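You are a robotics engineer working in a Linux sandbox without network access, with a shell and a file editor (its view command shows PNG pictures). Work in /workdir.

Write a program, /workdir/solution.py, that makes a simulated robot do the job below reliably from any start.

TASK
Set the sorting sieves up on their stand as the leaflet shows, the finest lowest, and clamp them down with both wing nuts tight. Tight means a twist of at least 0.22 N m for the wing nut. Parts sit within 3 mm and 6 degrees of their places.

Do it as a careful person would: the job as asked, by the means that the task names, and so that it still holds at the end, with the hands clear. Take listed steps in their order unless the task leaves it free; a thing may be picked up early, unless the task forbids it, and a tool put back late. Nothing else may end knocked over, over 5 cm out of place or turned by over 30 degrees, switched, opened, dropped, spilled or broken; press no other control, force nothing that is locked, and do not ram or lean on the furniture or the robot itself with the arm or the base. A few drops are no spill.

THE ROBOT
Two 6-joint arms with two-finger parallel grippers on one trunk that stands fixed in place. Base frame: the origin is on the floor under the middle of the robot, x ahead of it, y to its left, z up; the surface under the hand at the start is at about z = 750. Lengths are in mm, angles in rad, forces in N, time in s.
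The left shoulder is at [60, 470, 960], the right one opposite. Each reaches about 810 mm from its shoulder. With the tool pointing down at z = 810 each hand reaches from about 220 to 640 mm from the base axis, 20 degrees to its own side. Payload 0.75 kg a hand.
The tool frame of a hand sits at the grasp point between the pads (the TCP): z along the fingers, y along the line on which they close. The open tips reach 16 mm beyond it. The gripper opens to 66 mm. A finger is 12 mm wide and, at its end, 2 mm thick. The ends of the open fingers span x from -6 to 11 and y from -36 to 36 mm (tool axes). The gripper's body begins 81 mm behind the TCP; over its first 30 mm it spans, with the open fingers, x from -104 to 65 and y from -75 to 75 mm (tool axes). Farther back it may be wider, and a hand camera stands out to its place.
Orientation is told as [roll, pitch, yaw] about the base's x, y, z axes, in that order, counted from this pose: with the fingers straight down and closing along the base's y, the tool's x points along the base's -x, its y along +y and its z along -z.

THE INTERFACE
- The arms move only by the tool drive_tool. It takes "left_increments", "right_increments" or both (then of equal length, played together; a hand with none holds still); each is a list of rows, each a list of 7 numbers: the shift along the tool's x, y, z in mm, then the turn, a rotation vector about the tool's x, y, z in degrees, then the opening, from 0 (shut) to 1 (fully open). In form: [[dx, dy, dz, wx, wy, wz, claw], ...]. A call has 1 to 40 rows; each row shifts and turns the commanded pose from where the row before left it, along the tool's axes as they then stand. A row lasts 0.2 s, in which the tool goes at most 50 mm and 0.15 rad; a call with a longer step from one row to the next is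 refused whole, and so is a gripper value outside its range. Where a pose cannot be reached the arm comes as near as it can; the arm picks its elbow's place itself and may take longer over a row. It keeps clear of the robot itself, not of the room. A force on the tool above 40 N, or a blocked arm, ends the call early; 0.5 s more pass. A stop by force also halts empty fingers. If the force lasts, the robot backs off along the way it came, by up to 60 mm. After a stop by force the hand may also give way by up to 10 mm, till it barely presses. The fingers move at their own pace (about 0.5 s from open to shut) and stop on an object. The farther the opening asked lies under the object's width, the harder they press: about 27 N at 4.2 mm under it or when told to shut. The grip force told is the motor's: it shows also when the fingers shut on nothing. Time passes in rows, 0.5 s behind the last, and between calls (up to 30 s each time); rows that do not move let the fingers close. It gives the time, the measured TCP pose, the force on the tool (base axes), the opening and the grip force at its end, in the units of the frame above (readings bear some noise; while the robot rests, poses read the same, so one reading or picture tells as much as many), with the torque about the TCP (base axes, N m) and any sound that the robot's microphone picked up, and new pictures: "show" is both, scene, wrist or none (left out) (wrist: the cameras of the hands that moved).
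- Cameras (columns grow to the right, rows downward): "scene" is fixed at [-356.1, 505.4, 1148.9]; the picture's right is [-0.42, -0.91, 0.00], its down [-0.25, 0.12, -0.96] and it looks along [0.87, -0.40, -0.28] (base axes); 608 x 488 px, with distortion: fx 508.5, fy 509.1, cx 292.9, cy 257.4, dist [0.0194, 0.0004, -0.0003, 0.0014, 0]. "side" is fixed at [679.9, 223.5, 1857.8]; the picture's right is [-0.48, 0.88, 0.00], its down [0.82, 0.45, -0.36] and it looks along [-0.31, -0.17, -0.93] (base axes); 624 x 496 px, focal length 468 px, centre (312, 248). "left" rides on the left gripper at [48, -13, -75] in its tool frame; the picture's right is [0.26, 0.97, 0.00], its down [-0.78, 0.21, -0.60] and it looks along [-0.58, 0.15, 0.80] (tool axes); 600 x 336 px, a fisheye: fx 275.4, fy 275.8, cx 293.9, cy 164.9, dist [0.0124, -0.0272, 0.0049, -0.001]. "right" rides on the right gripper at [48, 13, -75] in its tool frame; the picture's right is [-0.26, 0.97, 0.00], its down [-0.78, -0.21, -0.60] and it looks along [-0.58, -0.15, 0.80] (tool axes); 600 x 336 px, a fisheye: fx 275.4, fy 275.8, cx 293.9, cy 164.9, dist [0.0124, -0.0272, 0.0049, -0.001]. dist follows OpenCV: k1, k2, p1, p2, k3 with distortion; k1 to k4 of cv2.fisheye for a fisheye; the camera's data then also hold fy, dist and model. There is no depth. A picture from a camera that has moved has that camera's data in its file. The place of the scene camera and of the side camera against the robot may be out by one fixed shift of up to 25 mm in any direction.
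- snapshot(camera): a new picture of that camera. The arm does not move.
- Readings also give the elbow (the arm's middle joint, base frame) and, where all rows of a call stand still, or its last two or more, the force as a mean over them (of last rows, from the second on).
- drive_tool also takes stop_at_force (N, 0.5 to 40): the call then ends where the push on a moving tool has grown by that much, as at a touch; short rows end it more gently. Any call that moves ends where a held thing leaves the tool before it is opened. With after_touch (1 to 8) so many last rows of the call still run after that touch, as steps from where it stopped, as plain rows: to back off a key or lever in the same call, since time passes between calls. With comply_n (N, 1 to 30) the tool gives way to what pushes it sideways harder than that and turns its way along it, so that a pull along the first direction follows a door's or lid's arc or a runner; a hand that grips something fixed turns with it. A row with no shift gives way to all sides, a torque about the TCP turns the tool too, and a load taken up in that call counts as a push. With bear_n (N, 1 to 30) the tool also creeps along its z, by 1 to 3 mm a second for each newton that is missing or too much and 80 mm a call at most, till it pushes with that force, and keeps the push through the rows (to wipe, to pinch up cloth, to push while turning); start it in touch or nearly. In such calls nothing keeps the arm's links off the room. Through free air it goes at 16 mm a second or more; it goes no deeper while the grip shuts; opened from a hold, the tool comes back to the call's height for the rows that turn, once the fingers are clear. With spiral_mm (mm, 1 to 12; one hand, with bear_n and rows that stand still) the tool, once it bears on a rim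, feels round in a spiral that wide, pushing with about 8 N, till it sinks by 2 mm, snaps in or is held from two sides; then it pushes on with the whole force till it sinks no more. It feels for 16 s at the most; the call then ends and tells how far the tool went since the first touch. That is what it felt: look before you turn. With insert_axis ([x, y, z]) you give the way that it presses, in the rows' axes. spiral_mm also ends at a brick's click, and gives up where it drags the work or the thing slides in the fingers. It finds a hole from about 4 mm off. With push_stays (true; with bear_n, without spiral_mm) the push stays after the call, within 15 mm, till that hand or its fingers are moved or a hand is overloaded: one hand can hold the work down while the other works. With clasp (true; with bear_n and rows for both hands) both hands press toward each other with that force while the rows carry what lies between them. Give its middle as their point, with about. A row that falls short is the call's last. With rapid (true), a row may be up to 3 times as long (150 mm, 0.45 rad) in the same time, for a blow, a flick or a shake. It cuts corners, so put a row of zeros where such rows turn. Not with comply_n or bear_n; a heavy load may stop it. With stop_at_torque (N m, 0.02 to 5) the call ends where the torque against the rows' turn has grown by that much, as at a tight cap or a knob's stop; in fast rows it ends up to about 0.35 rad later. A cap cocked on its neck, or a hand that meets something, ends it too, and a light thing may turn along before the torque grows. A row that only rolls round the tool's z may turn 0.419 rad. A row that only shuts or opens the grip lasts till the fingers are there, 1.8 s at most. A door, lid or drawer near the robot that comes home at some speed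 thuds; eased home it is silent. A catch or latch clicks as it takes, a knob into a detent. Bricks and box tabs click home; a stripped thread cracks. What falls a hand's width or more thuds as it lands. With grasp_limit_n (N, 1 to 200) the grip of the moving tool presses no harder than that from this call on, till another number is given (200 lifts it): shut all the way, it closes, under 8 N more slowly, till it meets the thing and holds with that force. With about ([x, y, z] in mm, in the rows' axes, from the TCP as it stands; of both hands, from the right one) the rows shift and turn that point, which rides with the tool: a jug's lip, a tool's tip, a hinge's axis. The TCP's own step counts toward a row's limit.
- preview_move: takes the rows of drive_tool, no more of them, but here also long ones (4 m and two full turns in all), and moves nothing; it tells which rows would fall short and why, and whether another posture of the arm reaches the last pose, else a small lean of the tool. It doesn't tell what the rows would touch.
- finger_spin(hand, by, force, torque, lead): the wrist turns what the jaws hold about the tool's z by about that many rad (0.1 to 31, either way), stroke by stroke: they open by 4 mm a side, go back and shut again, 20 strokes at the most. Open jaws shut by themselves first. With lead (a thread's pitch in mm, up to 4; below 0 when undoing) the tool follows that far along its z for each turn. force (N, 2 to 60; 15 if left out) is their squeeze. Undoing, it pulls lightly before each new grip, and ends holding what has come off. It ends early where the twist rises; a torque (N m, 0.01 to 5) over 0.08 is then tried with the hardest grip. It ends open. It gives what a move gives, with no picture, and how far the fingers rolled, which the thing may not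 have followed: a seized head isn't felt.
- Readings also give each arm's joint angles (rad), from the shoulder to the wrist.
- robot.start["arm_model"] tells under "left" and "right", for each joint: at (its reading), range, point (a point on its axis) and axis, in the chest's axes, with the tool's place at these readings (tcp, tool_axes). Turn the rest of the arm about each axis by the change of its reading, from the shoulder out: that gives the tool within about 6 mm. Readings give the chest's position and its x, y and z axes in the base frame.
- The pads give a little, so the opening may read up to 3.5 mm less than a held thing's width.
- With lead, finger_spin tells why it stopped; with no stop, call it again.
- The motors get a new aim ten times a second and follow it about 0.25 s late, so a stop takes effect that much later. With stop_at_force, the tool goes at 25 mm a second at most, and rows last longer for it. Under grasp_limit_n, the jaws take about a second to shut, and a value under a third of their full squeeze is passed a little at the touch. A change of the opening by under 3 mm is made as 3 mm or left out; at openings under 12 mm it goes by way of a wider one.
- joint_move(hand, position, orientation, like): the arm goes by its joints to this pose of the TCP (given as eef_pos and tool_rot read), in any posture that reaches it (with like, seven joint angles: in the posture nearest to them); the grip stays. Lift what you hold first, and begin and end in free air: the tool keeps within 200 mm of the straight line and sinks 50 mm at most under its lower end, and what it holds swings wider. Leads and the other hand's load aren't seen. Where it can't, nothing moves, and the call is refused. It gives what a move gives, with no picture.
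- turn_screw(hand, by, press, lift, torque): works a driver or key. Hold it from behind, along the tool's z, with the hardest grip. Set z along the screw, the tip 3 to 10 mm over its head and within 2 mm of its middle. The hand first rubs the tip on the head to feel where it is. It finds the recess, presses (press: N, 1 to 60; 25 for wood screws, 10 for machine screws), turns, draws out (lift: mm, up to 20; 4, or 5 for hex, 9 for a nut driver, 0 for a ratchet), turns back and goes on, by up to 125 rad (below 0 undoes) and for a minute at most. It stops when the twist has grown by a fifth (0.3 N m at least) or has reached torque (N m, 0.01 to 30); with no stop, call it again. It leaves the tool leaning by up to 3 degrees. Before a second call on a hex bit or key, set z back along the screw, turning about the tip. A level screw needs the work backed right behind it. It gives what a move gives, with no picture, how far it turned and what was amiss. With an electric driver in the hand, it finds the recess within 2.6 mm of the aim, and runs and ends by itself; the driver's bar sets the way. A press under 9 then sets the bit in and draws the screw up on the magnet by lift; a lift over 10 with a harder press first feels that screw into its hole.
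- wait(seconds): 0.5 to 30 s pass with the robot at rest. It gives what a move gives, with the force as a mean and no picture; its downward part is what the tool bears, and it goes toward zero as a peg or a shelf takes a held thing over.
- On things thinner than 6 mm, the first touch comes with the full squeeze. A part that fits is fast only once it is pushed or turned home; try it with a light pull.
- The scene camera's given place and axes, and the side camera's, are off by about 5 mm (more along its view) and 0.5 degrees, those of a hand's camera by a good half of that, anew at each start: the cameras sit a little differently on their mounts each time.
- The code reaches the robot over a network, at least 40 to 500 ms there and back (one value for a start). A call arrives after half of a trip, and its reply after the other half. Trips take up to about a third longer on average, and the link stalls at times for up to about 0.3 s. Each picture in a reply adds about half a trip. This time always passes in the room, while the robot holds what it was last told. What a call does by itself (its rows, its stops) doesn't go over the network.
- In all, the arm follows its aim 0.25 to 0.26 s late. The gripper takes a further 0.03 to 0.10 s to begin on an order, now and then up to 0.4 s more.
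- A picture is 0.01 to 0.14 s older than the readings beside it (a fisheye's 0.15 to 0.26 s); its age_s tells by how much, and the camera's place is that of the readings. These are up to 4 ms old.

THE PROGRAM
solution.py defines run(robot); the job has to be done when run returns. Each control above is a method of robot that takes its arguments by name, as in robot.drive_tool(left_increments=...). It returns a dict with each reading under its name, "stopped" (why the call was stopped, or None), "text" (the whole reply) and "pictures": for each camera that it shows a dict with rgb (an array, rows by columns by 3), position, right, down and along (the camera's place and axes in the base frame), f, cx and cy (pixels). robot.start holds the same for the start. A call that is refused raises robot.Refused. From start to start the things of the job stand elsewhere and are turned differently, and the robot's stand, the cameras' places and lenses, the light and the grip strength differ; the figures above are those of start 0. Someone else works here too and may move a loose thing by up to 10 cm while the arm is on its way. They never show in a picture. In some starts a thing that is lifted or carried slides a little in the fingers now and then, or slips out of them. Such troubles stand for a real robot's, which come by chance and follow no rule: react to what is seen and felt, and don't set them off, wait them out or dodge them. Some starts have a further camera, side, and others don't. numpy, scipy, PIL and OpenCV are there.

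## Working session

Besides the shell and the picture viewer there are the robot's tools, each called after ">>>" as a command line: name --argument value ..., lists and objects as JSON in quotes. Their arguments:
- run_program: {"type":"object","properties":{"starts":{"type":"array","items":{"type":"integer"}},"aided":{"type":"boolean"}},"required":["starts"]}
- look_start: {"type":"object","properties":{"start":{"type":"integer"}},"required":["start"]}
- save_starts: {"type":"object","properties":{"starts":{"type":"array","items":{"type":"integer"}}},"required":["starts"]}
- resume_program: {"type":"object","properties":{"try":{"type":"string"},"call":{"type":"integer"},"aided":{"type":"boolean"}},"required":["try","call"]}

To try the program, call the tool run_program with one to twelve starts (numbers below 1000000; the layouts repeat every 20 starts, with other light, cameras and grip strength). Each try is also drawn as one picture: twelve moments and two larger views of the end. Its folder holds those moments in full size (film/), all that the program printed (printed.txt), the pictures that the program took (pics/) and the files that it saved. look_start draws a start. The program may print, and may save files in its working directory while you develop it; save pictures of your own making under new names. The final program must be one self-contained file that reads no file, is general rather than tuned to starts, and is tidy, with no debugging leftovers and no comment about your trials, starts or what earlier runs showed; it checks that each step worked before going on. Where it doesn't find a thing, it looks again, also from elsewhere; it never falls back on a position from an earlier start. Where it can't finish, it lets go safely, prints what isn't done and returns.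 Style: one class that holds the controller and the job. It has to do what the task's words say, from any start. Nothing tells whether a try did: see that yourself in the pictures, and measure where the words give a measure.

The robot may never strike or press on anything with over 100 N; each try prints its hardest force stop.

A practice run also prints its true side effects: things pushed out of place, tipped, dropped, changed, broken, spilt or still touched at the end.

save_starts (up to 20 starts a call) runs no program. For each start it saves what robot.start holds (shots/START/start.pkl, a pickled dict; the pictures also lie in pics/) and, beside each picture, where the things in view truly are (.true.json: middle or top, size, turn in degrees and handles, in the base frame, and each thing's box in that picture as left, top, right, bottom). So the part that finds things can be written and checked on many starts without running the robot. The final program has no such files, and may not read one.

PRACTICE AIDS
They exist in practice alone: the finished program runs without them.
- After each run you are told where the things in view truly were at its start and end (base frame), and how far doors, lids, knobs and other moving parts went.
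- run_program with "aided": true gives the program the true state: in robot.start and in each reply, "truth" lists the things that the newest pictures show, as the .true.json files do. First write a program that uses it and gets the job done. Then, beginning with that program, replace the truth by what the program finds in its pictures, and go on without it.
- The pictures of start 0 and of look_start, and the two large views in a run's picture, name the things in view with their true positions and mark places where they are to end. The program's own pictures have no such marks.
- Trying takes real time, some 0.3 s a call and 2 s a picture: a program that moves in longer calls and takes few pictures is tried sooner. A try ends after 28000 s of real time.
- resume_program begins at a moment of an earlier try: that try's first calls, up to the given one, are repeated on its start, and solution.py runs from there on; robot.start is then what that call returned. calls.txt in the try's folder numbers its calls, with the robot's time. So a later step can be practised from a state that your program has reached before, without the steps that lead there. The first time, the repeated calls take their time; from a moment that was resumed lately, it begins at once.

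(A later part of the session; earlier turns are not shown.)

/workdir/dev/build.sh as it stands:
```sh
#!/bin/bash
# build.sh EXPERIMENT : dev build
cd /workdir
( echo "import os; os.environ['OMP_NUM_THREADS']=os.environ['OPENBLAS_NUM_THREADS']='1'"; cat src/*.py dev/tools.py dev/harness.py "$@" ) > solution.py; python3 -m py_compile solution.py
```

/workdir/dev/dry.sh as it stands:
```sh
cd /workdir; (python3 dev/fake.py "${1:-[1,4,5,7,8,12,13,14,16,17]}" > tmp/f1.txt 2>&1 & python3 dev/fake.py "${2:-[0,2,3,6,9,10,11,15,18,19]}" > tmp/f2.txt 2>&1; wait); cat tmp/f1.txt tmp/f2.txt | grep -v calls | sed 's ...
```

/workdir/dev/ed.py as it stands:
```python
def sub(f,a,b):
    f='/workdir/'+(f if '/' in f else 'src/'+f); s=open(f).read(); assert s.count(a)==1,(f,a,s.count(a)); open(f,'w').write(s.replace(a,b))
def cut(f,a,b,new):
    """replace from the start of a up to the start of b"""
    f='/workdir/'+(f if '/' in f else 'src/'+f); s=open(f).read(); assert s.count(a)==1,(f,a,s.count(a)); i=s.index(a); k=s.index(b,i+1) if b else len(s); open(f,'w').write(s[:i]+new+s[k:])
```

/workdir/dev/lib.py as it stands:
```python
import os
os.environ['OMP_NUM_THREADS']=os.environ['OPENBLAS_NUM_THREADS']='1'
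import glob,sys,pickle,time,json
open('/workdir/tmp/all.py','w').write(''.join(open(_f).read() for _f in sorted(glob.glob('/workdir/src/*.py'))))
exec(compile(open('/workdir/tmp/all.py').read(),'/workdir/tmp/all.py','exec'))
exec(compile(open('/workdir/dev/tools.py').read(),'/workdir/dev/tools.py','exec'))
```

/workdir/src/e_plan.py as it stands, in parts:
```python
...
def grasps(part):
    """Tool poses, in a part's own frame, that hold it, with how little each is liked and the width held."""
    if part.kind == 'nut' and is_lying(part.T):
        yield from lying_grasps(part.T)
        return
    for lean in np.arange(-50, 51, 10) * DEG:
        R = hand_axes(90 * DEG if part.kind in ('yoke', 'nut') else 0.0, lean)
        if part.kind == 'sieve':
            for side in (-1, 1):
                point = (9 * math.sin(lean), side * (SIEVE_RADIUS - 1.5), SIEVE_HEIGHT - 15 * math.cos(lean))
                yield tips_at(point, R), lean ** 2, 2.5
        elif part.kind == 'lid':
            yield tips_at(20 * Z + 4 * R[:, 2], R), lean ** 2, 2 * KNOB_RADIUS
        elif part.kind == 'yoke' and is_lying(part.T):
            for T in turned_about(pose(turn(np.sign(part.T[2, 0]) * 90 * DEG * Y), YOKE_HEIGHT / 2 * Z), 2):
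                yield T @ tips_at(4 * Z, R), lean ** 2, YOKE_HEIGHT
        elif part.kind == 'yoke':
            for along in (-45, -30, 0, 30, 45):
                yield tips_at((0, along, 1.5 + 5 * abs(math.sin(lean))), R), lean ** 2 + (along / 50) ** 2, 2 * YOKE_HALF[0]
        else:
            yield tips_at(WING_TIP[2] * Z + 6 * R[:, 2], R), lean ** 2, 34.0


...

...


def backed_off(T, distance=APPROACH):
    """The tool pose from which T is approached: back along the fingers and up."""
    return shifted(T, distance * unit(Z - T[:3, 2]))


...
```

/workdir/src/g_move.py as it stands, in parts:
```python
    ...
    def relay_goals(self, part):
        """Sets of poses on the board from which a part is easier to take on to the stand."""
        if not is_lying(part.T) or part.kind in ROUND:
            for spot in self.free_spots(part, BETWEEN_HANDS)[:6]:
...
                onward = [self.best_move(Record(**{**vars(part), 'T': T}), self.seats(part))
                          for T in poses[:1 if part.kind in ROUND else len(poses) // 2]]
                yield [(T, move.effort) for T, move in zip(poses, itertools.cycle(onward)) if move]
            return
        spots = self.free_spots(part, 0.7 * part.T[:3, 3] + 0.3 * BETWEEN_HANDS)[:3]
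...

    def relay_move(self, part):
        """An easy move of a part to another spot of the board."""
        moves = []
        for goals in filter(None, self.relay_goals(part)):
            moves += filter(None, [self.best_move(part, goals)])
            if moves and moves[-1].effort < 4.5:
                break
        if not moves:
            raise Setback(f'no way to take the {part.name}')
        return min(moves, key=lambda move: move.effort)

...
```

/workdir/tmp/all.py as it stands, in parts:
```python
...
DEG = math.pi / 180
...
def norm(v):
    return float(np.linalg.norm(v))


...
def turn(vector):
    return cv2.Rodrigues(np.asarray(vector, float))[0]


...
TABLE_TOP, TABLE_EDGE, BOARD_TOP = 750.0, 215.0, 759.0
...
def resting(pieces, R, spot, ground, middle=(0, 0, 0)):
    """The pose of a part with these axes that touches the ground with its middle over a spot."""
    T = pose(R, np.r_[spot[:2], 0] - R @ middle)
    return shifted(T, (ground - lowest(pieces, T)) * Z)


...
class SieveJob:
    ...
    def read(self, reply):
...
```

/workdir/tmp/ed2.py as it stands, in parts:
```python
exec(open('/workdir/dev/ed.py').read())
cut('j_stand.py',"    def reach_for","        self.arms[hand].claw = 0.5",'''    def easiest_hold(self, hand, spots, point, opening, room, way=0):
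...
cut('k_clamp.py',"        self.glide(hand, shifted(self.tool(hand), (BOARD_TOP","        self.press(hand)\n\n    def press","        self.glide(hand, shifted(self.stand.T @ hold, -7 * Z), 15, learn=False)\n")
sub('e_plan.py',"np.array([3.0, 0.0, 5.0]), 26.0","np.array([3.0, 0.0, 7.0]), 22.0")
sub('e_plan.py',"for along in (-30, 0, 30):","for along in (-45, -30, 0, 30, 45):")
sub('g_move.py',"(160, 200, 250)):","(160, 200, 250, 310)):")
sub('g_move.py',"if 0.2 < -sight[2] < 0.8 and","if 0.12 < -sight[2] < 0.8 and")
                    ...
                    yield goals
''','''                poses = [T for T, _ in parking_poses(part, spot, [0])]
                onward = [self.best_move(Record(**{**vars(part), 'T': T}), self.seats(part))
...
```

```bash
cd /workdir; python3 - <<'E'
exec(open('/workdir/dev/ed.py').read())
cut('e_plan.py',"def parking_poses","def backed_off",'''def parking_poses(part, spot, R):
    """Poses in which a part touches the board at a spot, tilted as by R and turned every way."""
    return [resting(part.pieces, turn(yaw * Z) @ R, spot, BOARD_TOP) for yaw in np.arange(0, 360, 20) * DEG]


''')
sub('g_move.py',"poses = [T for T, _ in parking_poses(part, spot, [0])]","poses = parking_poses(part, spot, np.eye(3))")
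cut('g_move.py',"        if part.kind == 'yoke':\n            yield from","    def relay_move",'''        tilts = np.outer((-120, -60, 60, 120), Y) if part.kind == 'yoke' else np.outer(range(-32, 33, 8), X)
        for spot in spots:
            yield [(T, 2 * math.sin(2 * norm(tilt)) ** 2) for tilt in tilts * DEG for T in parking_poses(part, spot, turn(tilt))]
        for spot in spots:
            yield [(T, 4 + 3 * T[0, 2]) for T in parking_poses(part, spot, part.T[:3, :3])]

''')
E
for s in 0 1 2; do SEED=$s bash dev/dry.sh | grep -v DONE; done
```

```text
Still running in the background as job /tmp/bash_jobs.1000/44cb837123ee (pid 8424).
```

```bash
cd /workdir; cat /tmp/bash_jobs.1000/44cb837123ee/stdout /tmp/bash_jobs.1000/44cb837123ee/rc; ps aux | grep fake.py | head -3 | cut -c1-150; tail -8 tmp/top.txt; tail -n2 tmp/f1.txt | cut -c1-200
```

```text
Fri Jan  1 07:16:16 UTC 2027
1
agent     8612  0.0  0.0   4320  2632 ?        S    07:36   0:00 grep fake.py
 8459 agent     20   0  404732 101100  47844 R  99.1   2.5   2:29.02 python3.13
 8458 agent     20   0  420964 117236  47776 R  94.2   2.9   2:27.85 python3.13
    1 root      10 -10   66028  13772  10048 S   0.0   0.3   2:49.67 process_a+
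07:32:47
top - 07:32:48 up 18:46,  0 users,  load average: 0.09, 1.04, 1.26
    1 root      10 -10   66028  13772  10048 S   0.0   0.3   2:50.49 process_a+
    2 root      20   0       0      0      0 S   0.0   0.0   0:00.01 kthreadd
    3 root      20   0       0      0      0 S   0.0   0.0   0:00.00 pool_work+
17: cap:r0.8 fis:r1.2 mes:r0.4 cos:l1.0 sil:l1.2 cly:r1.4 win:r3.1 win:r0.9 win:r0.5 win:r0.6 win:r0.6 r44 r44 slid [-60.  -0.] Tr16/0.91 r52 Tr4/1.20 r32 Tr16/0.93 r52 Tr4/1.21 r32 r40 r44 slid [42. 
    531 calls 1516 s; cpu 26
```

```bash
cd /workdir; dev/build.sh dev/full.py
```

```text
(no output)
```

>>> run_program --starts '[52,53,54,55,56,57,58,59,61,64,67,68]' --aided true

```text
start 52: the program ran to its end; ended at 1684 s after 816 calls; force stops 0; side effects: none; picture: runs/034_start52/film.png
truly, at the start (base frame, mm): catch pan middle [480.0, -275.0, 776.0], turned -90.0 degrees; fine sieve middle [321.0, 144.0, 776.0], turned -63.0 degrees; medium sieve middle [463.0, -169.0, 776.0], turned -137.0 degrees; coarse sieve middle [508.0, 152.0, 776.0], turned -154.0 degrees; sieve lid middle [319.0, 309.0, 773.0], turned 169.0 degrees; clamp yoke middle [360.0, -20.0, 764.0], turned -90.0 degrees; wing nut middle [295.0, -286.0, 757.0], turned 11.0 degrees; wing nut middle [371.0, -205.0, 766.0], turned 119.0 degrees; sieve board middle [425.0, -20.0, 754.0], turned -90.0 degrees; sieve stand middle [475.0, -20.0, 838.0], turned -90.0 degrees; cord lock barrel middle [595.0, 61.0, 758.0], turned 119.0 degrees; cord lock barrel middle [602.0, 87.0, 758.0], turned -33.0 degrees; cord lock barrel middle [608.0, 45.0, 758.0], turned 121.0 degrees; cord lock barrel middle [616.0, 69.0, 758.0], turned 16.0 degrees; cord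 lock barrel middle [615.0, 108.0, 758.0], turned 82.0 degrees; cord lock barrel middle [606.0, 147.0, 758.0], turned 106.0 degrees
truly, at the end (base frame, mm): catch pan middle [474.0, -20.0, 789.0], turned -46.0 degrees; fine sieve middle [474.0, -20.0, 817.0], turned 61.0 degrees; medium sieve middle [474.0, -20.0, 845.0], turned -135.0 degrees; coarse sieve middle [474.0, -20.0, 873.0], turned -125.0 degrees; sieve lid middle [474.0, -20.0, 899.0], turned -56.0 degrees; clamp yoke middle [474.0, -19.0, 899.0], turned -90.0 degrees; wing nut middle [474.0, 39.0, 913.0], turned 150.0 degrees; wing nut middle [473.0, -77.0, 913.0], turned -161.0 degrees; cord lock barrel middle [536.0, 352.0, 758.0], turned -149.0 degrees; sieve leaflet middle [565.0, -490.0, 883.0], turned -165.0 degrees; cord lock plunger middle [573.0, 335.0, 754.0], turned -53.0 degrees; cord lock barrel middle [576.0, 351.0, 758.0], turned 106.0 degrees; cord lock plunger middle [578.0, 311.0, 754.0], turned -29.0 degrees; cord lock barrel middle [583.0, 281.0, 758.0], turned 144.0 degrees; cord lock plunger middle [585.0, 301.0, 754.0], turned -143.0 degrees; cord lock barrel middle [593.0, 332.0, 758.0], turned -18.0 degrees

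start 53: the program ran to its end; ended at 1366 s after 740 calls; force stops 0; side effects: none; picture: runs/034_start53/film.png
truly, at the start (base frame, mm): catch pan middle [430.0, -375.0, 776.0], turned -90.0 degrees; fine sieve middle [300.0, 34.0, 776.0], turned 176.0 degrees; medium sieve middle [325.0, -270.0, 776.0], turned -40.0 degrees; coarse sieve middle [430.0, 135.0, 776.0], turned -15.0 degrees; sieve lid middle [315.0, 205.0, 773.0], turned -175.0 degrees; clamp yoke middle [310.0, -120.0, 764.0], turned -90.0 degrees; wing nut middle [435.0, -260.0, 768.0], turned -90.0 degrees; wing nut middle [280.0, -399.0, 766.0], turned 74.0 degrees; sieve leaflet middle [514.0, -590.0, 883.0], turned -165.0 degrees; sieve board middle [375.0, -120.0, 754.0], turned -90.0 degrees; sieve stand middle [425.0, -120.0, 838.0], turned -90.0 degrees; cord lock plunger middle [533.0, 21.0, 754.0], turned 10.0 degrees; cord lock plunger middle [527.0, -38.0, 754.0], turned -98.0 degrees; cord lock plunger middle [534.0, 42.0, 754.0], turned -132.0 degrees; cord lock plunger middle [536.0, -4.0, 754.0], turned 163.0 degrees; cord lock plunger middle [535.0, -25.0, 754.0], turned -100.0 degrees
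truly, at the end (base frame, mm): catch pan middle [424.0, -118.0, 789.0], turned -130.0 degrees; fine sieve middle [424.0, -118.0, 817.0], turned 100.0 degrees; medium sieve middle [425.0, -118.0, 845.0], turned 122.0 degrees; coarse sieve middle [425.0, -118.0, 873.0], turned -93.0 degrees; sieve lid middle [425.0, -118.0, 899.0], turned 23.0 degrees; clamp yoke middle [425.0, -118.0, 899.0], turned 90.0 degrees; wing nut middle [424.0, -176.0, 913.0], turned -71.0 degrees; wing nut middle [424.0, -60.0, 913.0], turned -54.0 degrees; cord lock barrel middle [486.0, 252.0, 758.0], turned -149.0 degrees; sieve board middle [374.0, -119.0, 754.0], turned -90.0 degrees; sieve stand middle [424.0, -118.0, 838.0], turned -90.0 degrees; cord lock barrel middle [526.0, 251.0, 758.0], turned 106.0 degrees; cord lock plunger middle [523.0, 235.0, 754.0], turned -53.0 degrees; cord lock plunger middle [528.0, 211.0, 754.0], turned -29.0 degrees; cord lock barrel middle [543.0, 232.0, 758.0], turned -18.0 degrees; spring dish middle [579.0, 344.0, 769.0], turned -90.0 degrees

start 54: the program ran to its end; ended at 2164 s after 973 calls; force stops 0; side effects: none; picture: runs/034_start54/film.png
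truly, at the start (base frame, mm): catch pan middle [553.0, -173.0, 776.0], turned -95.0 degrees; fine sieve middle [440.0, 160.0, 776.0], turned -90.0 degrees; medium sieve middle [442.0, -144.0, 776.0], turned 176.0 degrees; coarse sieve middle [602.0, 283.0, 776.0], turned 20.0 degrees; sieve lid middle [457.0, 383.0, 770.0], turned -55.0 degrees; clamp yoke middle [442.0, 35.0, 764.0], turned -123.0 degrees; wing nut middle [586.0, 156.0, 766.0], turned 96.0 degrees; wing nut middle [400.0, -224.0, 758.0], turned -60.0 degrees; sieve board middle [525.0, 30.0, 754.0], turned -90.0 degrees; sieve stand middle [575.0, 30.0, 838.0], turned -90.0 degrees
truly, at the end (base frame, mm): catch pan middle [471.0, 30.0, 789.0], turned -36.0 degrees; fine sieve middle [471.0, 30.0, 817.0], turned 4.0 degrees; medium sieve middle [472.0, 30.0, 845.0], turned 103.0 degrees; coarse sieve middle [472.0, 29.0, 873.0], turned 37.0 degrees; sieve lid middle [471.0, 29.0, 899.0], turned -158.0 degrees; clamp yoke middle [470.0, 30.0, 899.0], turned -88.0 degrees; wing nut middle [469.0, 87.0, 913.0], turned -23.0 degrees; wing nut middle [471.0, -29.0, 913.0], turned -123.0 degrees; sieve leaflet middle [665.0, -440.0, 883.0], turned -165.0 degrees; sieve stand middle [470.0, 29.0, 838.0], turned -89.0 degrees; cord lock barrel middle [636.0, 402.0, 758.0], turned -149.0 degrees; tall cupboard left door middle [258.0, -751.0, 956.0], turned to 0.0 degrees (shut 0.0, open 100.0); sieve board middle [510.0, 28.0, 754.0], turned -90.0 degrees; cord lock plunger middle [673.0, 385.0, 754.0], turned -53.0 degrees; cord lock plunger middle [678.0, 361.0, 754.0], turned -29.0 degrees; cord lock barrel middle [676.0, 401.0, 758.0], turned 106.0 degrees
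truly, parts that move: tall cupboard left door turns from 0 (shut) to 100 (open) degrees: 0 at the start, 0 to 0 on the way, 0 at the end

start 55: the program ran to its end; ended at 1507 s after 816 calls; force stops 0; side effects: none; picture: runs/034_start55/film.png
truly, at the start (base frame, mm): catch pan middle [480.0, -275.0, 776.0], turned -90.0 degrees; fine sieve middle [366.0, 136.0, 776.0], turned 113.0 degrees; medium sieve middle [303.0, -260.0, 775.0], turned -62.0 degrees; coarse sieve middle [520.0, 179.0, 776.0], turned -145.0 degrees; sieve lid middle [318.0, 326.0, 770.0], turned -78.0 degrees; clamp yoke middle [338.0, -67.0, 764.0], turned -92.0 degrees; wing nut middle [452.0, -138.0, 766.0], turned -10.0 degrees; wing nut middle [389.0, -269.0, 766.0], turned -7.0 degrees; sieve board middle [425.0, -20.0, 754.0], turned -90.0 degrees; sieve leaflet middle [565.0, -490.0, 883.0], turned -165.0 degrees; sieve stand middle [475.0, -20.0, 838.0], turned -90.0 degrees; cord lock plunger middle [585.0, 75.0, 754.0], turned -100.0 degrees; cord lock plunger middle [585.0, 46.0, 754.0], turned -74.0 degrees; cord lock plunger middle [586.0, 96.0, 754.0], turned 163.0 degrees; cord lock plunger middle [583.0, 121.0, 754.0], turned 10.0 degrees; cord lock barrel middle [595.0, 61.0, 758.0], turned 119.0 degrees
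truly, at the end (base frame, mm): catch pan middle [473.0, -20.0, 789.0], turned -45.0 degrees; fine sieve middle [474.0, -20.0, 817.0], turned -139.0 degrees; medium sieve middle [474.0, -19.0, 845.0], turned 46.0 degrees; coarse sieve middle [474.0, -19.0, 873.0], turned -120.0 degrees; sieve lid middle [474.0, -20.0, 899.0], turned 56.0 degrees; clamp yoke middle [474.0, -19.0, 899.0], turned -90.0 degrees; wing nut middle [474.0, 38.0, 913.0], turned -34.0 degrees; wing nut middle [473.0, -78.0, 913.0], turned 65.0 degrees; cord lock barrel middle [536.0, 352.0, 758.0], turned -149.0 degrees; sieve leaflet middle [565.0, -490.0, 883.0], turned -165.0 degrees; cord lock plunger middle [573.0, 335.0, 754.0], turned -53.0 degrees; cord lock barrel middle [576.0, 351.0, 758.0], turned 106.0 degrees; cord lock plunger middle [578.0, 311.0, 754.0], turned -29.0 degrees; cord lock barrel middle [583.0, 281.0, 758.0], turned 144.0 degrees; cord lock plunger middle [585.0, 301.0, 754.0], turned -143.0 degrees; cord lock barrel middle [593.0, 332.0, 758.0], turned -18.0 degrees

start 56: the program ran to its end; ended at 2161 s after 893 calls; force stops 0; side effects: none; picture: runs/034_start56/film.png
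truly, at the start (base frame, mm): catch pan middle [580.0, -375.0, 776.0], turned -90.0 degrees; fine sieve middle [532.0, 32.0, 776.0], turned 4.0 degrees; medium sieve middle [536.0, -274.0, 776.0], turned 71.0 degrees; coarse sieve middle [434.0, 8.0, 776.0], turned 8.0 degrees; sieve lid middle [414.0, 179.0, 774.0], turned -22.0 degrees; clamp yoke middle [428.0, -144.0, 764.0], turned -88.0 degrees; wing nut middle [390.0, -422.0, 759.0], turned 106.0 degrees; wing nut middle [425.0, -300.0, 766.0], turned -129.0 degrees; sieve board middle [525.0, -120.0, 754.0], turned -90.0 degrees; sieve stand middle [575.0, -120.0, 838.0], turned -90.0 degrees; cord lock plunger middle [683.0, 21.0, 754.0], turned 10.0 degrees; cord lock plunger middle [678.0, 133.0, 754.0], turned 30.0 degrees; cord lock plunger middle [692.0, 75.0, 754.0], turned -69.0 degrees; cord lock barrel middle [695.0, -39.0, 758.0], turned 119.0 degrees; cord lock plunger middle [685.0, 114.0, 754.0], turned 94.0 degrees; cord lock barrel middle [702.0, -13.0, 758.0], turned -33.0 degrees
truly, at the end (base frame, mm): catch pan middle [474.0, -117.0, 789.0], turned -52.0 degrees; fine sieve middle [474.0, -117.0, 817.0], turned -45.0 degrees; medium sieve middle [475.0, -118.0, 845.0], turned 5.0 degrees; coarse sieve middle [475.0, -118.0, 873.0], turned -28.0 degrees; sieve lid middle [475.0, -117.0, 899.0], turned -29.0 degrees; clamp yoke middle [475.0, -117.0, 899.0], turned -96.0 degrees; wing nut middle [480.0, -59.0, 913.0], turned -40.0 degrees; wing nut middle [468.0, -174.0, 913.0], turned 45.0 degrees; sieve stand middle [474.0, -117.0, 838.0], turned -96.0 degrees; sieve board middle [517.0, -118.0, 754.0], turned -90.0 degrees; cord lock barrel middle [636.0, 252.0, 758.0], turned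 -149.0 degrees; cord lock barrel middle [676.0, 251.0, 758.0], turned 106.0 degrees
truly, parts that move: tall cupboard left door turns from 0 (shut) to 100 (open) degrees: 0 at the start, 0 to 0 on the way, 0 at the end

start 57: the program ran to its end; ended at 1445 s after 559 calls; force stops 5, the hardest at 55 N; side effects: none; picture: runs/034_start57/film.png
truly, at the start (base frame, mm): catch pan middle [480.0, -325.0, 776.0], turned -90.0 degrees; fine sieve middle [449.0, 80.0, 776.0], turned 84.0 degrees; medium sieve middle [386.0, -255.0, 776.0], turned -4.0 degrees; coarse sieve middle [500.0, 187.0, 776.0], turned 168.0 degrees; sieve lid middle [346.0, 223.0, 774.0], turned 25.0 degrees; clamp yoke middle [360.0, -70.0, 764.0], turned -90.0 degrees; wing nut middle [498.0, -196.0, 766.0], turned -68.0 degrees; wing nut middle [332.0, -351.0, 766.0], turned 155.0 degrees; sieve board middle [425.0, -70.0, 754.0], turned -90.0 degrees; sieve stand middle [475.0, -70.0, 838.0], turned -90.0 degrees; sieve leaflet middle [565.0, -540.0, 883.0], turned -165.0 degrees; cord lock plunger middle [577.0, 12.0, 754.0], turned -98.0 degrees; cord lock plunger middle [585.0, -4.0, 754.0], turned -74.0 degrees; cord lock barrel middle [595.0, 11.0, 758.0], turned 119.0 degrees; cord lock barrel middle [602.0, 37.0, 758.0], turned -33.0 degrees; cord lock plunger middle [594.0, 108.0, 754.0], turned 66.0 degrees
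truly, at the end (base frame, mm): catch pan middle [466.0, -63.0, 789.0], turned -161.0 degrees; fine sieve middle [467.0, -64.0, 817.0], turned 157.0 degrees; medium sieve middle [466.0, -64.0, 844.0], turned 166.0 degrees; coarse sieve middle [467.0, -64.0, 872.0], turned 82.0 degrees; sieve lid middle [467.0, -63.0, 898.0], turned 121.0 degrees; clamp yoke middle [466.0, -63.0, 899.0], turned -101.0 degrees; wing nut middle [456.0, -121.0, 919.0], turned -62.0 degrees; wing nut middle [393.0, -12.0, 766.0], turned 9.0 degrees; cord lock barrel middle [536.0, 302.0, 758.0], turned -149.0 degrees; cord lock barrel middle [576.0, 301.0, 758.0], turned 106.0 degrees; cord lock plunger middle [573.0, 285.0, 754.0], turned -53.0 degrees; sieve leaflet middle [565.0, -540.0, 883.0], turned -165.0 degrees; cord lock plunger middle [578.0, 261.0, 754.0], turned -29.0 degrees; cord lock barrel middle [593.0, 282.0, 758.0], turned -18.0 degrees; sieve board middle [426.0, -70.0, 754.0], turned -90.0 degrees; cord lock plunger middle [585.0, 251.0, 754.0], turned -143.0 degrees

start 58: the program ran to its end; ended at 1661 s after 847 calls; force stops 0; side effects: none; picture: runs/034_start58/film.png
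truly, at the start (base frame, mm): catch pan middle [480.0, -275.0, 776.0], turned -90.0 degrees; fine sieve middle [375.0, 125.0, 776.0], turned -65.0 degrees; medium sieve middle [319.0, -198.0, 776.0], turned -12.0 degrees; coarse sieve middle [501.0, 186.0, 776.0], turned -40.0 degrees; sieve lid middle [349.0, 249.0, 774.0], turned -157.0 degrees; clamp yoke middle [339.0, -9.0, 764.0], turned -49.0 degrees; wing nut middle [480.0, -191.0, 766.0], turned 82.0 degrees; wing nut middle [399.0, -284.0, 766.0], turned -129.0 degrees; sieve leaflet middle [561.0, -488.0, 883.0], turned -166.0 degrees; sieve board middle [425.0, -20.0, 754.0], turned -90.0 degrees; sieve stand middle [475.0, -20.0, 838.0], turned -90.0 degrees; cord lock plunger middle [586.0, 96.0, 754.0], turned 163.0 degrees; cord lock barrel middle [595.0, 61.0, 758.0], turned 119.0 degrees; cord lock plunger middle [583.0, 120.0, 754.0], turned 10.0 degrees; cord lock barrel middle [602.0, 87.0, 758.0], turned -33.0 degrees; cord lock barrel middle [608.0, 45.0, 758.0], turned 121.0 degrees
truly, at the end (base frame, mm): catch pan middle [474.0, -18.0, 789.0], turned -47.0 degrees; fine sieve middle [475.0, -18.0, 817.0], turned 43.0 degrees; medium sieve middle [475.0, -19.0, 845.0], turned -175.0 degrees; coarse sieve middle [474.0, -19.0, 873.0], turned -13.0 degrees; sieve lid middle [474.0, -19.0, 899.0], turned -54.0 degrees; clamp yoke middle [475.0, -19.0, 899.0], turned 90.0 degrees; wing nut middle [474.0, -77.0, 913.0], turned -79.0 degrees; wing nut middle [474.0, 39.0, 913.0], turned 144.0 degrees; sieve leaflet middle [561.0, -488.0, 883.0], turned -166.0 degrees; cord lock barrel middle [536.0, 352.0, 758.0], turned -149.0 degrees; cord lock plunger middle [573.0, 335.0, 754.0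], turned -53.0 degrees; cord lock barrel middle [576.0, 351.0, 758.0], turned 106.0 degrees; cord lock plunger middle [578.0, 311.0, 754.0], turned -29.0 degrees; cord lock barrel middle [583.0, 281.0, 758.0], turned 144.0 degrees; cord lock plunger middle [585.0, 301.0, 754.0], turned -143.0 degrees; cord lock barrel middle [593.0, 332.0, 758.0], turned -18.0 degrees

start 59: the program ran to its end; ended at 1693 s after 779 calls; force stops 0; side effects: none; picture: runs/034_start59/film.png
truly, at the start (base frame, mm): catch pan middle [480.0, -275.0, 776.0], turned -90.0 degrees; fine sieve middle [375.0, 125.0, 776.0], turned -65.0 degrees; medium sieve middle [335.0, -161.0, 776.0], turned 87.0 degrees; coarse sieve middle [480.0, 235.0, 776.0], turned -15.0 degrees; sieve lid middle [329.0, 253.0, 774.0], turned 100.0 degrees; clamp yoke middle [360.0, -20.0, 764.0], turned -90.0 degrees; wing nut middle [485.0, -160.0, 768.0], turned -90.0 degrees; wing nut middle [393.0, -245.0, 766.0], turned 58.0 degrees; sieve board middle [425.0, -20.0, 754.0], turned -90.0 degrees; sieve stand middle [475.0, -20.0, 838.0], turned -90.0 degrees; cord lock plunger middle [583.0, 120.0, 754.0], turned 10.0 degrees; cord lock plunger middle [584.0, 142.0, 754.0], turned -132.0 degrees; cord lock plunger middle [586.0, 96.0, 754.0], turned 163.0 degrees; cord lock plunger middle [585.0, 75.0, 754.0], turned -100.0 degrees; cord lock plunger middle [585.0, 46.0, 754.0], turned -74.0 degrees; cord lock plunger middle [598.0, 112.0, 754.0], turned 68.0 degrees
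truly, at the end (base frame, mm): catch pan middle [474.0, -19.0, 789.0], turned -49.0 degrees; fine sieve middle [475.0, -19.0, 817.0], turned 55.0 degrees; medium sieve middle [475.0, -19.0, 845.0], turned -80.0 degrees; coarse sieve middle [475.0, -19.0, 873.0], turned 13.0 degrees; sieve lid middle [474.0, -19.0, 899.0], turned -82.0 degrees; clamp yoke middle [475.0, -19.0, 899.0], turned -90.0 degrees; wing nut middle [474.0, -77.0, 913.0], turned -70.0 degrees; wing nut middle [474.0, 39.0, 913.0], turned -54.0 degrees; cord lock barrel middle [536.0, 352.0, 758.0], turned -149.0 degrees; sieve leaflet middle [565.0, -490.0, 883.0], turned -165.0 degrees; cord lock plunger middle [573.0, 335.0, 754.0], turned -53.0 degrees; cord lock barrel middle [576.0, 351.0, 758.0], turned 106.0 degrees; cord lock plunger middle [578.0, 311.0, 754.0], turned -29.0 degrees; cord lock barrel middle [583.0, 281.0, 758.0], turned 144.0 degrees; cord lock plunger middle [585.0, 301.0, 754.0], turned -143.0 degrees; cord lock barrel middle [593.0, 332.0, 758.0], turned -18.0 degrees

start 61: the program ran to its end; ended at 1514 s after 813 calls; force stops 0; side effects: none; picture: runs/034_start61/film.png
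truly, at the start (base frame, mm): catch pan middle [580.0, -175.0, 776.0], turned -90.0 degrees; fine sieve middle [450.0, 280.0, 776.0], turned -71.0 degrees; medium sieve middle [524.0, -58.0, 776.0], turned -3.0 degrees; coarse sieve middle [608.0, 324.0, 776.0], turned 85.0 degrees; sieve lid middle [458.0, 407.0, 773.0], turned -145.0 degrees; clamp yoke middle [464.0, 124.0, 764.0], turned -71.0 degrees; wing nut middle [454.0, -89.0, 766.0], turned 120.0 degrees; wing nut middle [422.0, -148.0, 766.0], turned -145.0 degrees; sieve board middle [525.0, 80.0, 754.0], turned -90.0 degrees; sieve stand middle [575.0, 80.0, 838.0], turned -90.0 degrees
truly, at the end (base frame, mm): catch pan middle [555.0, 81.0, 789.0], turned -59.0 degrees; fine sieve middle [554.0, 82.0, 817.0], turned -128.0 degrees; medium sieve middle [555.0, 82.0, 845.0], turned 40.0 degrees; coarse sieve middle [555.0, 83.0, 873.0], turned 100.0 degrees; sieve lid middle [555.0, 82.0, 899.0], turned 82.0 degrees; clamp yoke middle [555.0, 82.0, 899.0], turned -90.0 degrees; wing nut middle [554.0, 140.0, 913.0], turned 6.0 degrees; wing nut middle [554.0, 24.0, 913.0], turned 69.0 degrees; tall cupboard left door middle [258.0, -701.0, 956.0], turned to 0.0 degrees (shut 0.0, open 100.0); sieve leaflet middle [665.0, -390.0, 883.0], turned -165.0 degrees; sieve stand middle [554.0, 82.0, 838.0], turned -90.0 degrees; sieve board middle [534.0, 78.0, 754.0], turned -90.0 degrees; cord lock barrel middle [636.0, 452.0, 758.0], turned -149.0 degrees; cord lock plunger middle [678.0, 333.0, 754.0], turned 30.0 degrees; cord lock plunger middle [684.0, 350.0, 754.0], turned 64.0 degrees; cord lock barrel middle [683.0, 381.0, 758.0], turned 144.0 degrees
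truly, parts that move: tall cupboard left door turns from 0 (shut) to 100 (open) degrees: 0 at the start, 0 to 0 on the way, 0 at the end

start 64: the program ran to its end; ended at 1150 s after 511 calls; force stops 0; side effects: none; picture: runs/034_start64/film.png
truly, at the start (base frame, mm): catch pan middle [580.0, -225.0, 776.0], turned -90.0 degrees; fine sieve middle [447.0, 160.0, 776.0], turned -83.0 degrees; medium sieve middle [425.0, -114.0, 776.0], turned 18.0 degrees; coarse sieve middle [580.0, 285.0, 776.0], turned -15.0 degrees; sieve lid middle [469.0, 314.0, 774.0], turned 28.0 degrees; clamp yoke middle [460.0, 30.0, 764.0], turned -90.0 degrees; wing nut middle [639.0, 202.0, 766.0], turned 57.0 degrees; wing nut middle [498.0, -92.0, 766.0], turned -98.0 degrees; sieve board middle [525.0, 30.0, 754.0], turned -90.0 degrees; sieve stand middle [575.0, 30.0, 838.0], turned -90.0 degrees
truly, at the end (base frame, mm): catch pan middle [575.0, 30.0, 789.0], turned -45.0 degrees; fine sieve middle [576.0, 29.0, 817.0], turned -9.0 degrees; medium sieve middle [576.0, 29.0, 844.0], turned 79.0 degrees; coarse sieve middle [575.0, 29.0, 872.0], turned 12.0 degrees; sieve lid middle [576.0, 29.0, 898.0], turned 114.0 degrees; clamp yoke middle [576.0, 30.0, 898.0], turned -90.0 degrees; wing nut middle [653.0, 200.0, 757.0], turned 79.0 degrees; wing nut middle [575.0, -28.0, 919.0], turned 131.0 degrees; sieve leaflet middle [665.0, -440.0, 883.0], turned -165.0 degrees; cord lock barrel middle [636.0, 402.0, 758.0], turned -149.0 degrees; tall cupboard left door middle [258.0, -751.0, 956.0], turned to 0.0 degrees (shut 0.0, open 100.0); cord lock barrel middle [676.0, 401.0, 758.0], turned 106.0 degrees; cord lock barrel middle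 [683.0, 331.0, 758.0], turned 144.0 degrees; sieve board middle [525.0, 30.0, 754.0], turned -90.0 degrees; cord lock plunger middle [678.0, 283.0, 754.0], turned 30.0 degrees; cord lock plunger middle [684.0, 300.0, 754.0], turned 64.0 degrees
truly, parts that move: tall cupboard left door turns from 0 (shut) to 100 (open) degrees: 0 at the start, 0 to 0 on the way, 0 at the end

start 67: the program ran to its end; ended at 1105 s after 515 calls; force stops 5, the hardest at 53 N; side effects: none; picture: runs/034_start67/film.png
truly, at the start (base frame, mm): catch pan middle [530.0, -325.0, 776.0], turned -90.0 degrees; fine sieve middle [361.0, 103.0, 776.0], turned 23.0 degrees; medium sieve middle [403.0, -228.0, 776.0], turned 103.0 degrees; coarse sieve middle [545.0, 140.0, 776.0], turned -117.0 degrees; sieve lid middle [408.0, 254.0, 774.0], turned -60.0 degrees; clamp yoke middle [368.0, -37.0, 764.0], turned 95.0 degrees; wing nut middle [552.0, -234.0, 766.0], turned 87.0 degrees; wing nut middle [443.0, -80.0, 766.0], turned -31.0 degrees; sieve board middle [475.0, -70.0, 754.0], turned -90.0 degrees; sieve stand middle [525.0, -70.0, 838.0], turned -90.0 degrees; sieve leaflet middle [630.0, -539.0, 883.0], turned -165.0 degrees
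truly, at the end (base frame, mm): catch pan middle [528.0, -74.0, 789.0], turned -48.0 degrees; fine sieve middle [528.0, -75.0, 817.0], turned -27.0 degrees; medium sieve middle [528.0, -74.0, 845.0], turned -8.0 degrees; coarse sieve middle [528.0, -74.0, 873.0], turned -89.0 degrees; sieve lid middle [529.0, -74.0, 899.0], turned 164.0 degrees; clamp yoke middle [529.0, -74.0, 905.0], turned 89.0 degrees; wing nut middle [609.0, -113.0, 759.0], turned -180.0 degrees; wing nut middle [530.0, -16.0, 919.0], turned 87.0 degrees; cord lock barrel middle [586.0, 302.0, 758.0], turned -149.0 degrees; sieve board middle [477.0, -72.0, 754.0], turned -90.0 degrees; cord lock barrel middle [626.0, 301.0, 758.0], turned 106.0 degrees; cord lock plunger middle [623.0, 285.0, 754.0], turned -53.0 degrees; cord lock plunger middle [628.0, 261.0, 754.0], turned -29.0 degrees; sieve stand middle [529.0, -74.0, 838.0], turned -91.0 degrees; sieve leaflet middle [630.0, -539.0, 883.0], turned -165.0 degrees; cord lock barrel middle [643.0, 282.0, 758.0], turned -18.0 degrees

start 68: the program ran to its end; ended at 1629 s after 830 calls; force stops 0; side effects: none; picture: runs/034_start68/film.png
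truly, at the start (base frame, mm): catch pan middle [580.0, -275.0, 776.0], turned -90.0 degrees; fine sieve middle [475.0, 125.0, 776.0], turned -65.0 degrees; medium sieve middle [475.0, -170.0, 776.0], turned -40.0 degrees; coarse sieve middle [590.0, 228.0, 776.0], turned 5.0 degrees; sieve lid middle [474.0, 267.0, 774.0], turned 85.0 degrees; clamp yoke middle [460.0, -20.0, 764.0], turned -90.0 degrees; wing nut middle [515.0, -279.0, 766.0], turned -81.0 degrees; wing nut middle [440.0, -300.0, 766.0], turned -81.0 degrees; sieve board middle [525.0, -20.0, 754.0], turned -90.0 degrees; sieve stand middle [575.0, -20.0, 838.0], turned -90.0 degrees; sieve leaflet middle [665.0, -490.0, 883.0], turned -165.0 degrees; cord lock plunger middle [677.0, 62.0, 754.0], turned -98.0 degrees; cord lock plunger middle [685.0, 75.0, 754.0], turned -100.0 degrees; cord lock plunger middle [683.0, 121.0, 754.0], turned 10.0 degrees; cord lock plunger middle [686.0, 96.0, 754.0], turned 163.0 degrees; cord lock plunger middle [685.0, 46.0, 754.0], turned -74.0 degrees
truly, at the end (base frame, mm): catch pan middle [557.0, -21.0, 789.0], turned -30.0 degrees; fine sieve middle [557.0, -20.0, 817.0], turned 27.0 degrees; medium sieve middle [557.0, -20.0, 845.0], turned -113.0 degrees; coarse sieve middle [557.0, -20.0, 873.0], turned 35.0 degrees; sieve lid middle [557.0, -20.0, 899.0], turned 147.0 degrees; clamp yoke middle [557.0, -21.0, 899.0], turned -93.0 degrees; wing nut middle [553.0, -79.0, 913.0], turned 44.0 degrees; wing nut middle [560.0, 37.0, 913.0], turned 110.0 degrees; cord lock barrel middle [636.0, 352.0, 758.0], turned -149.0 degrees; sieve leaflet middle [665.0, -490.0, 883.0], turned -165.0 degrees; cord lock plunger middle [673.0, 335.0, 754.0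], turned -53.0 degrees; cord lock barrel middle [676.0, 351.0, 758.0], turned 106.0 degrees; cord lock plunger middle [678.0, 311.0, 754.0], turned -29.0 degrees; cord lock barrel middle [683.0, 281.0, 758.0], turned 144.0 degrees; cord lock plunger middle [685.0, 301.0, 754.0], turned -143.0 degrees; cord lock barrel middle [693.0, 332.0, 758.0], turned -18.0 degrees
```

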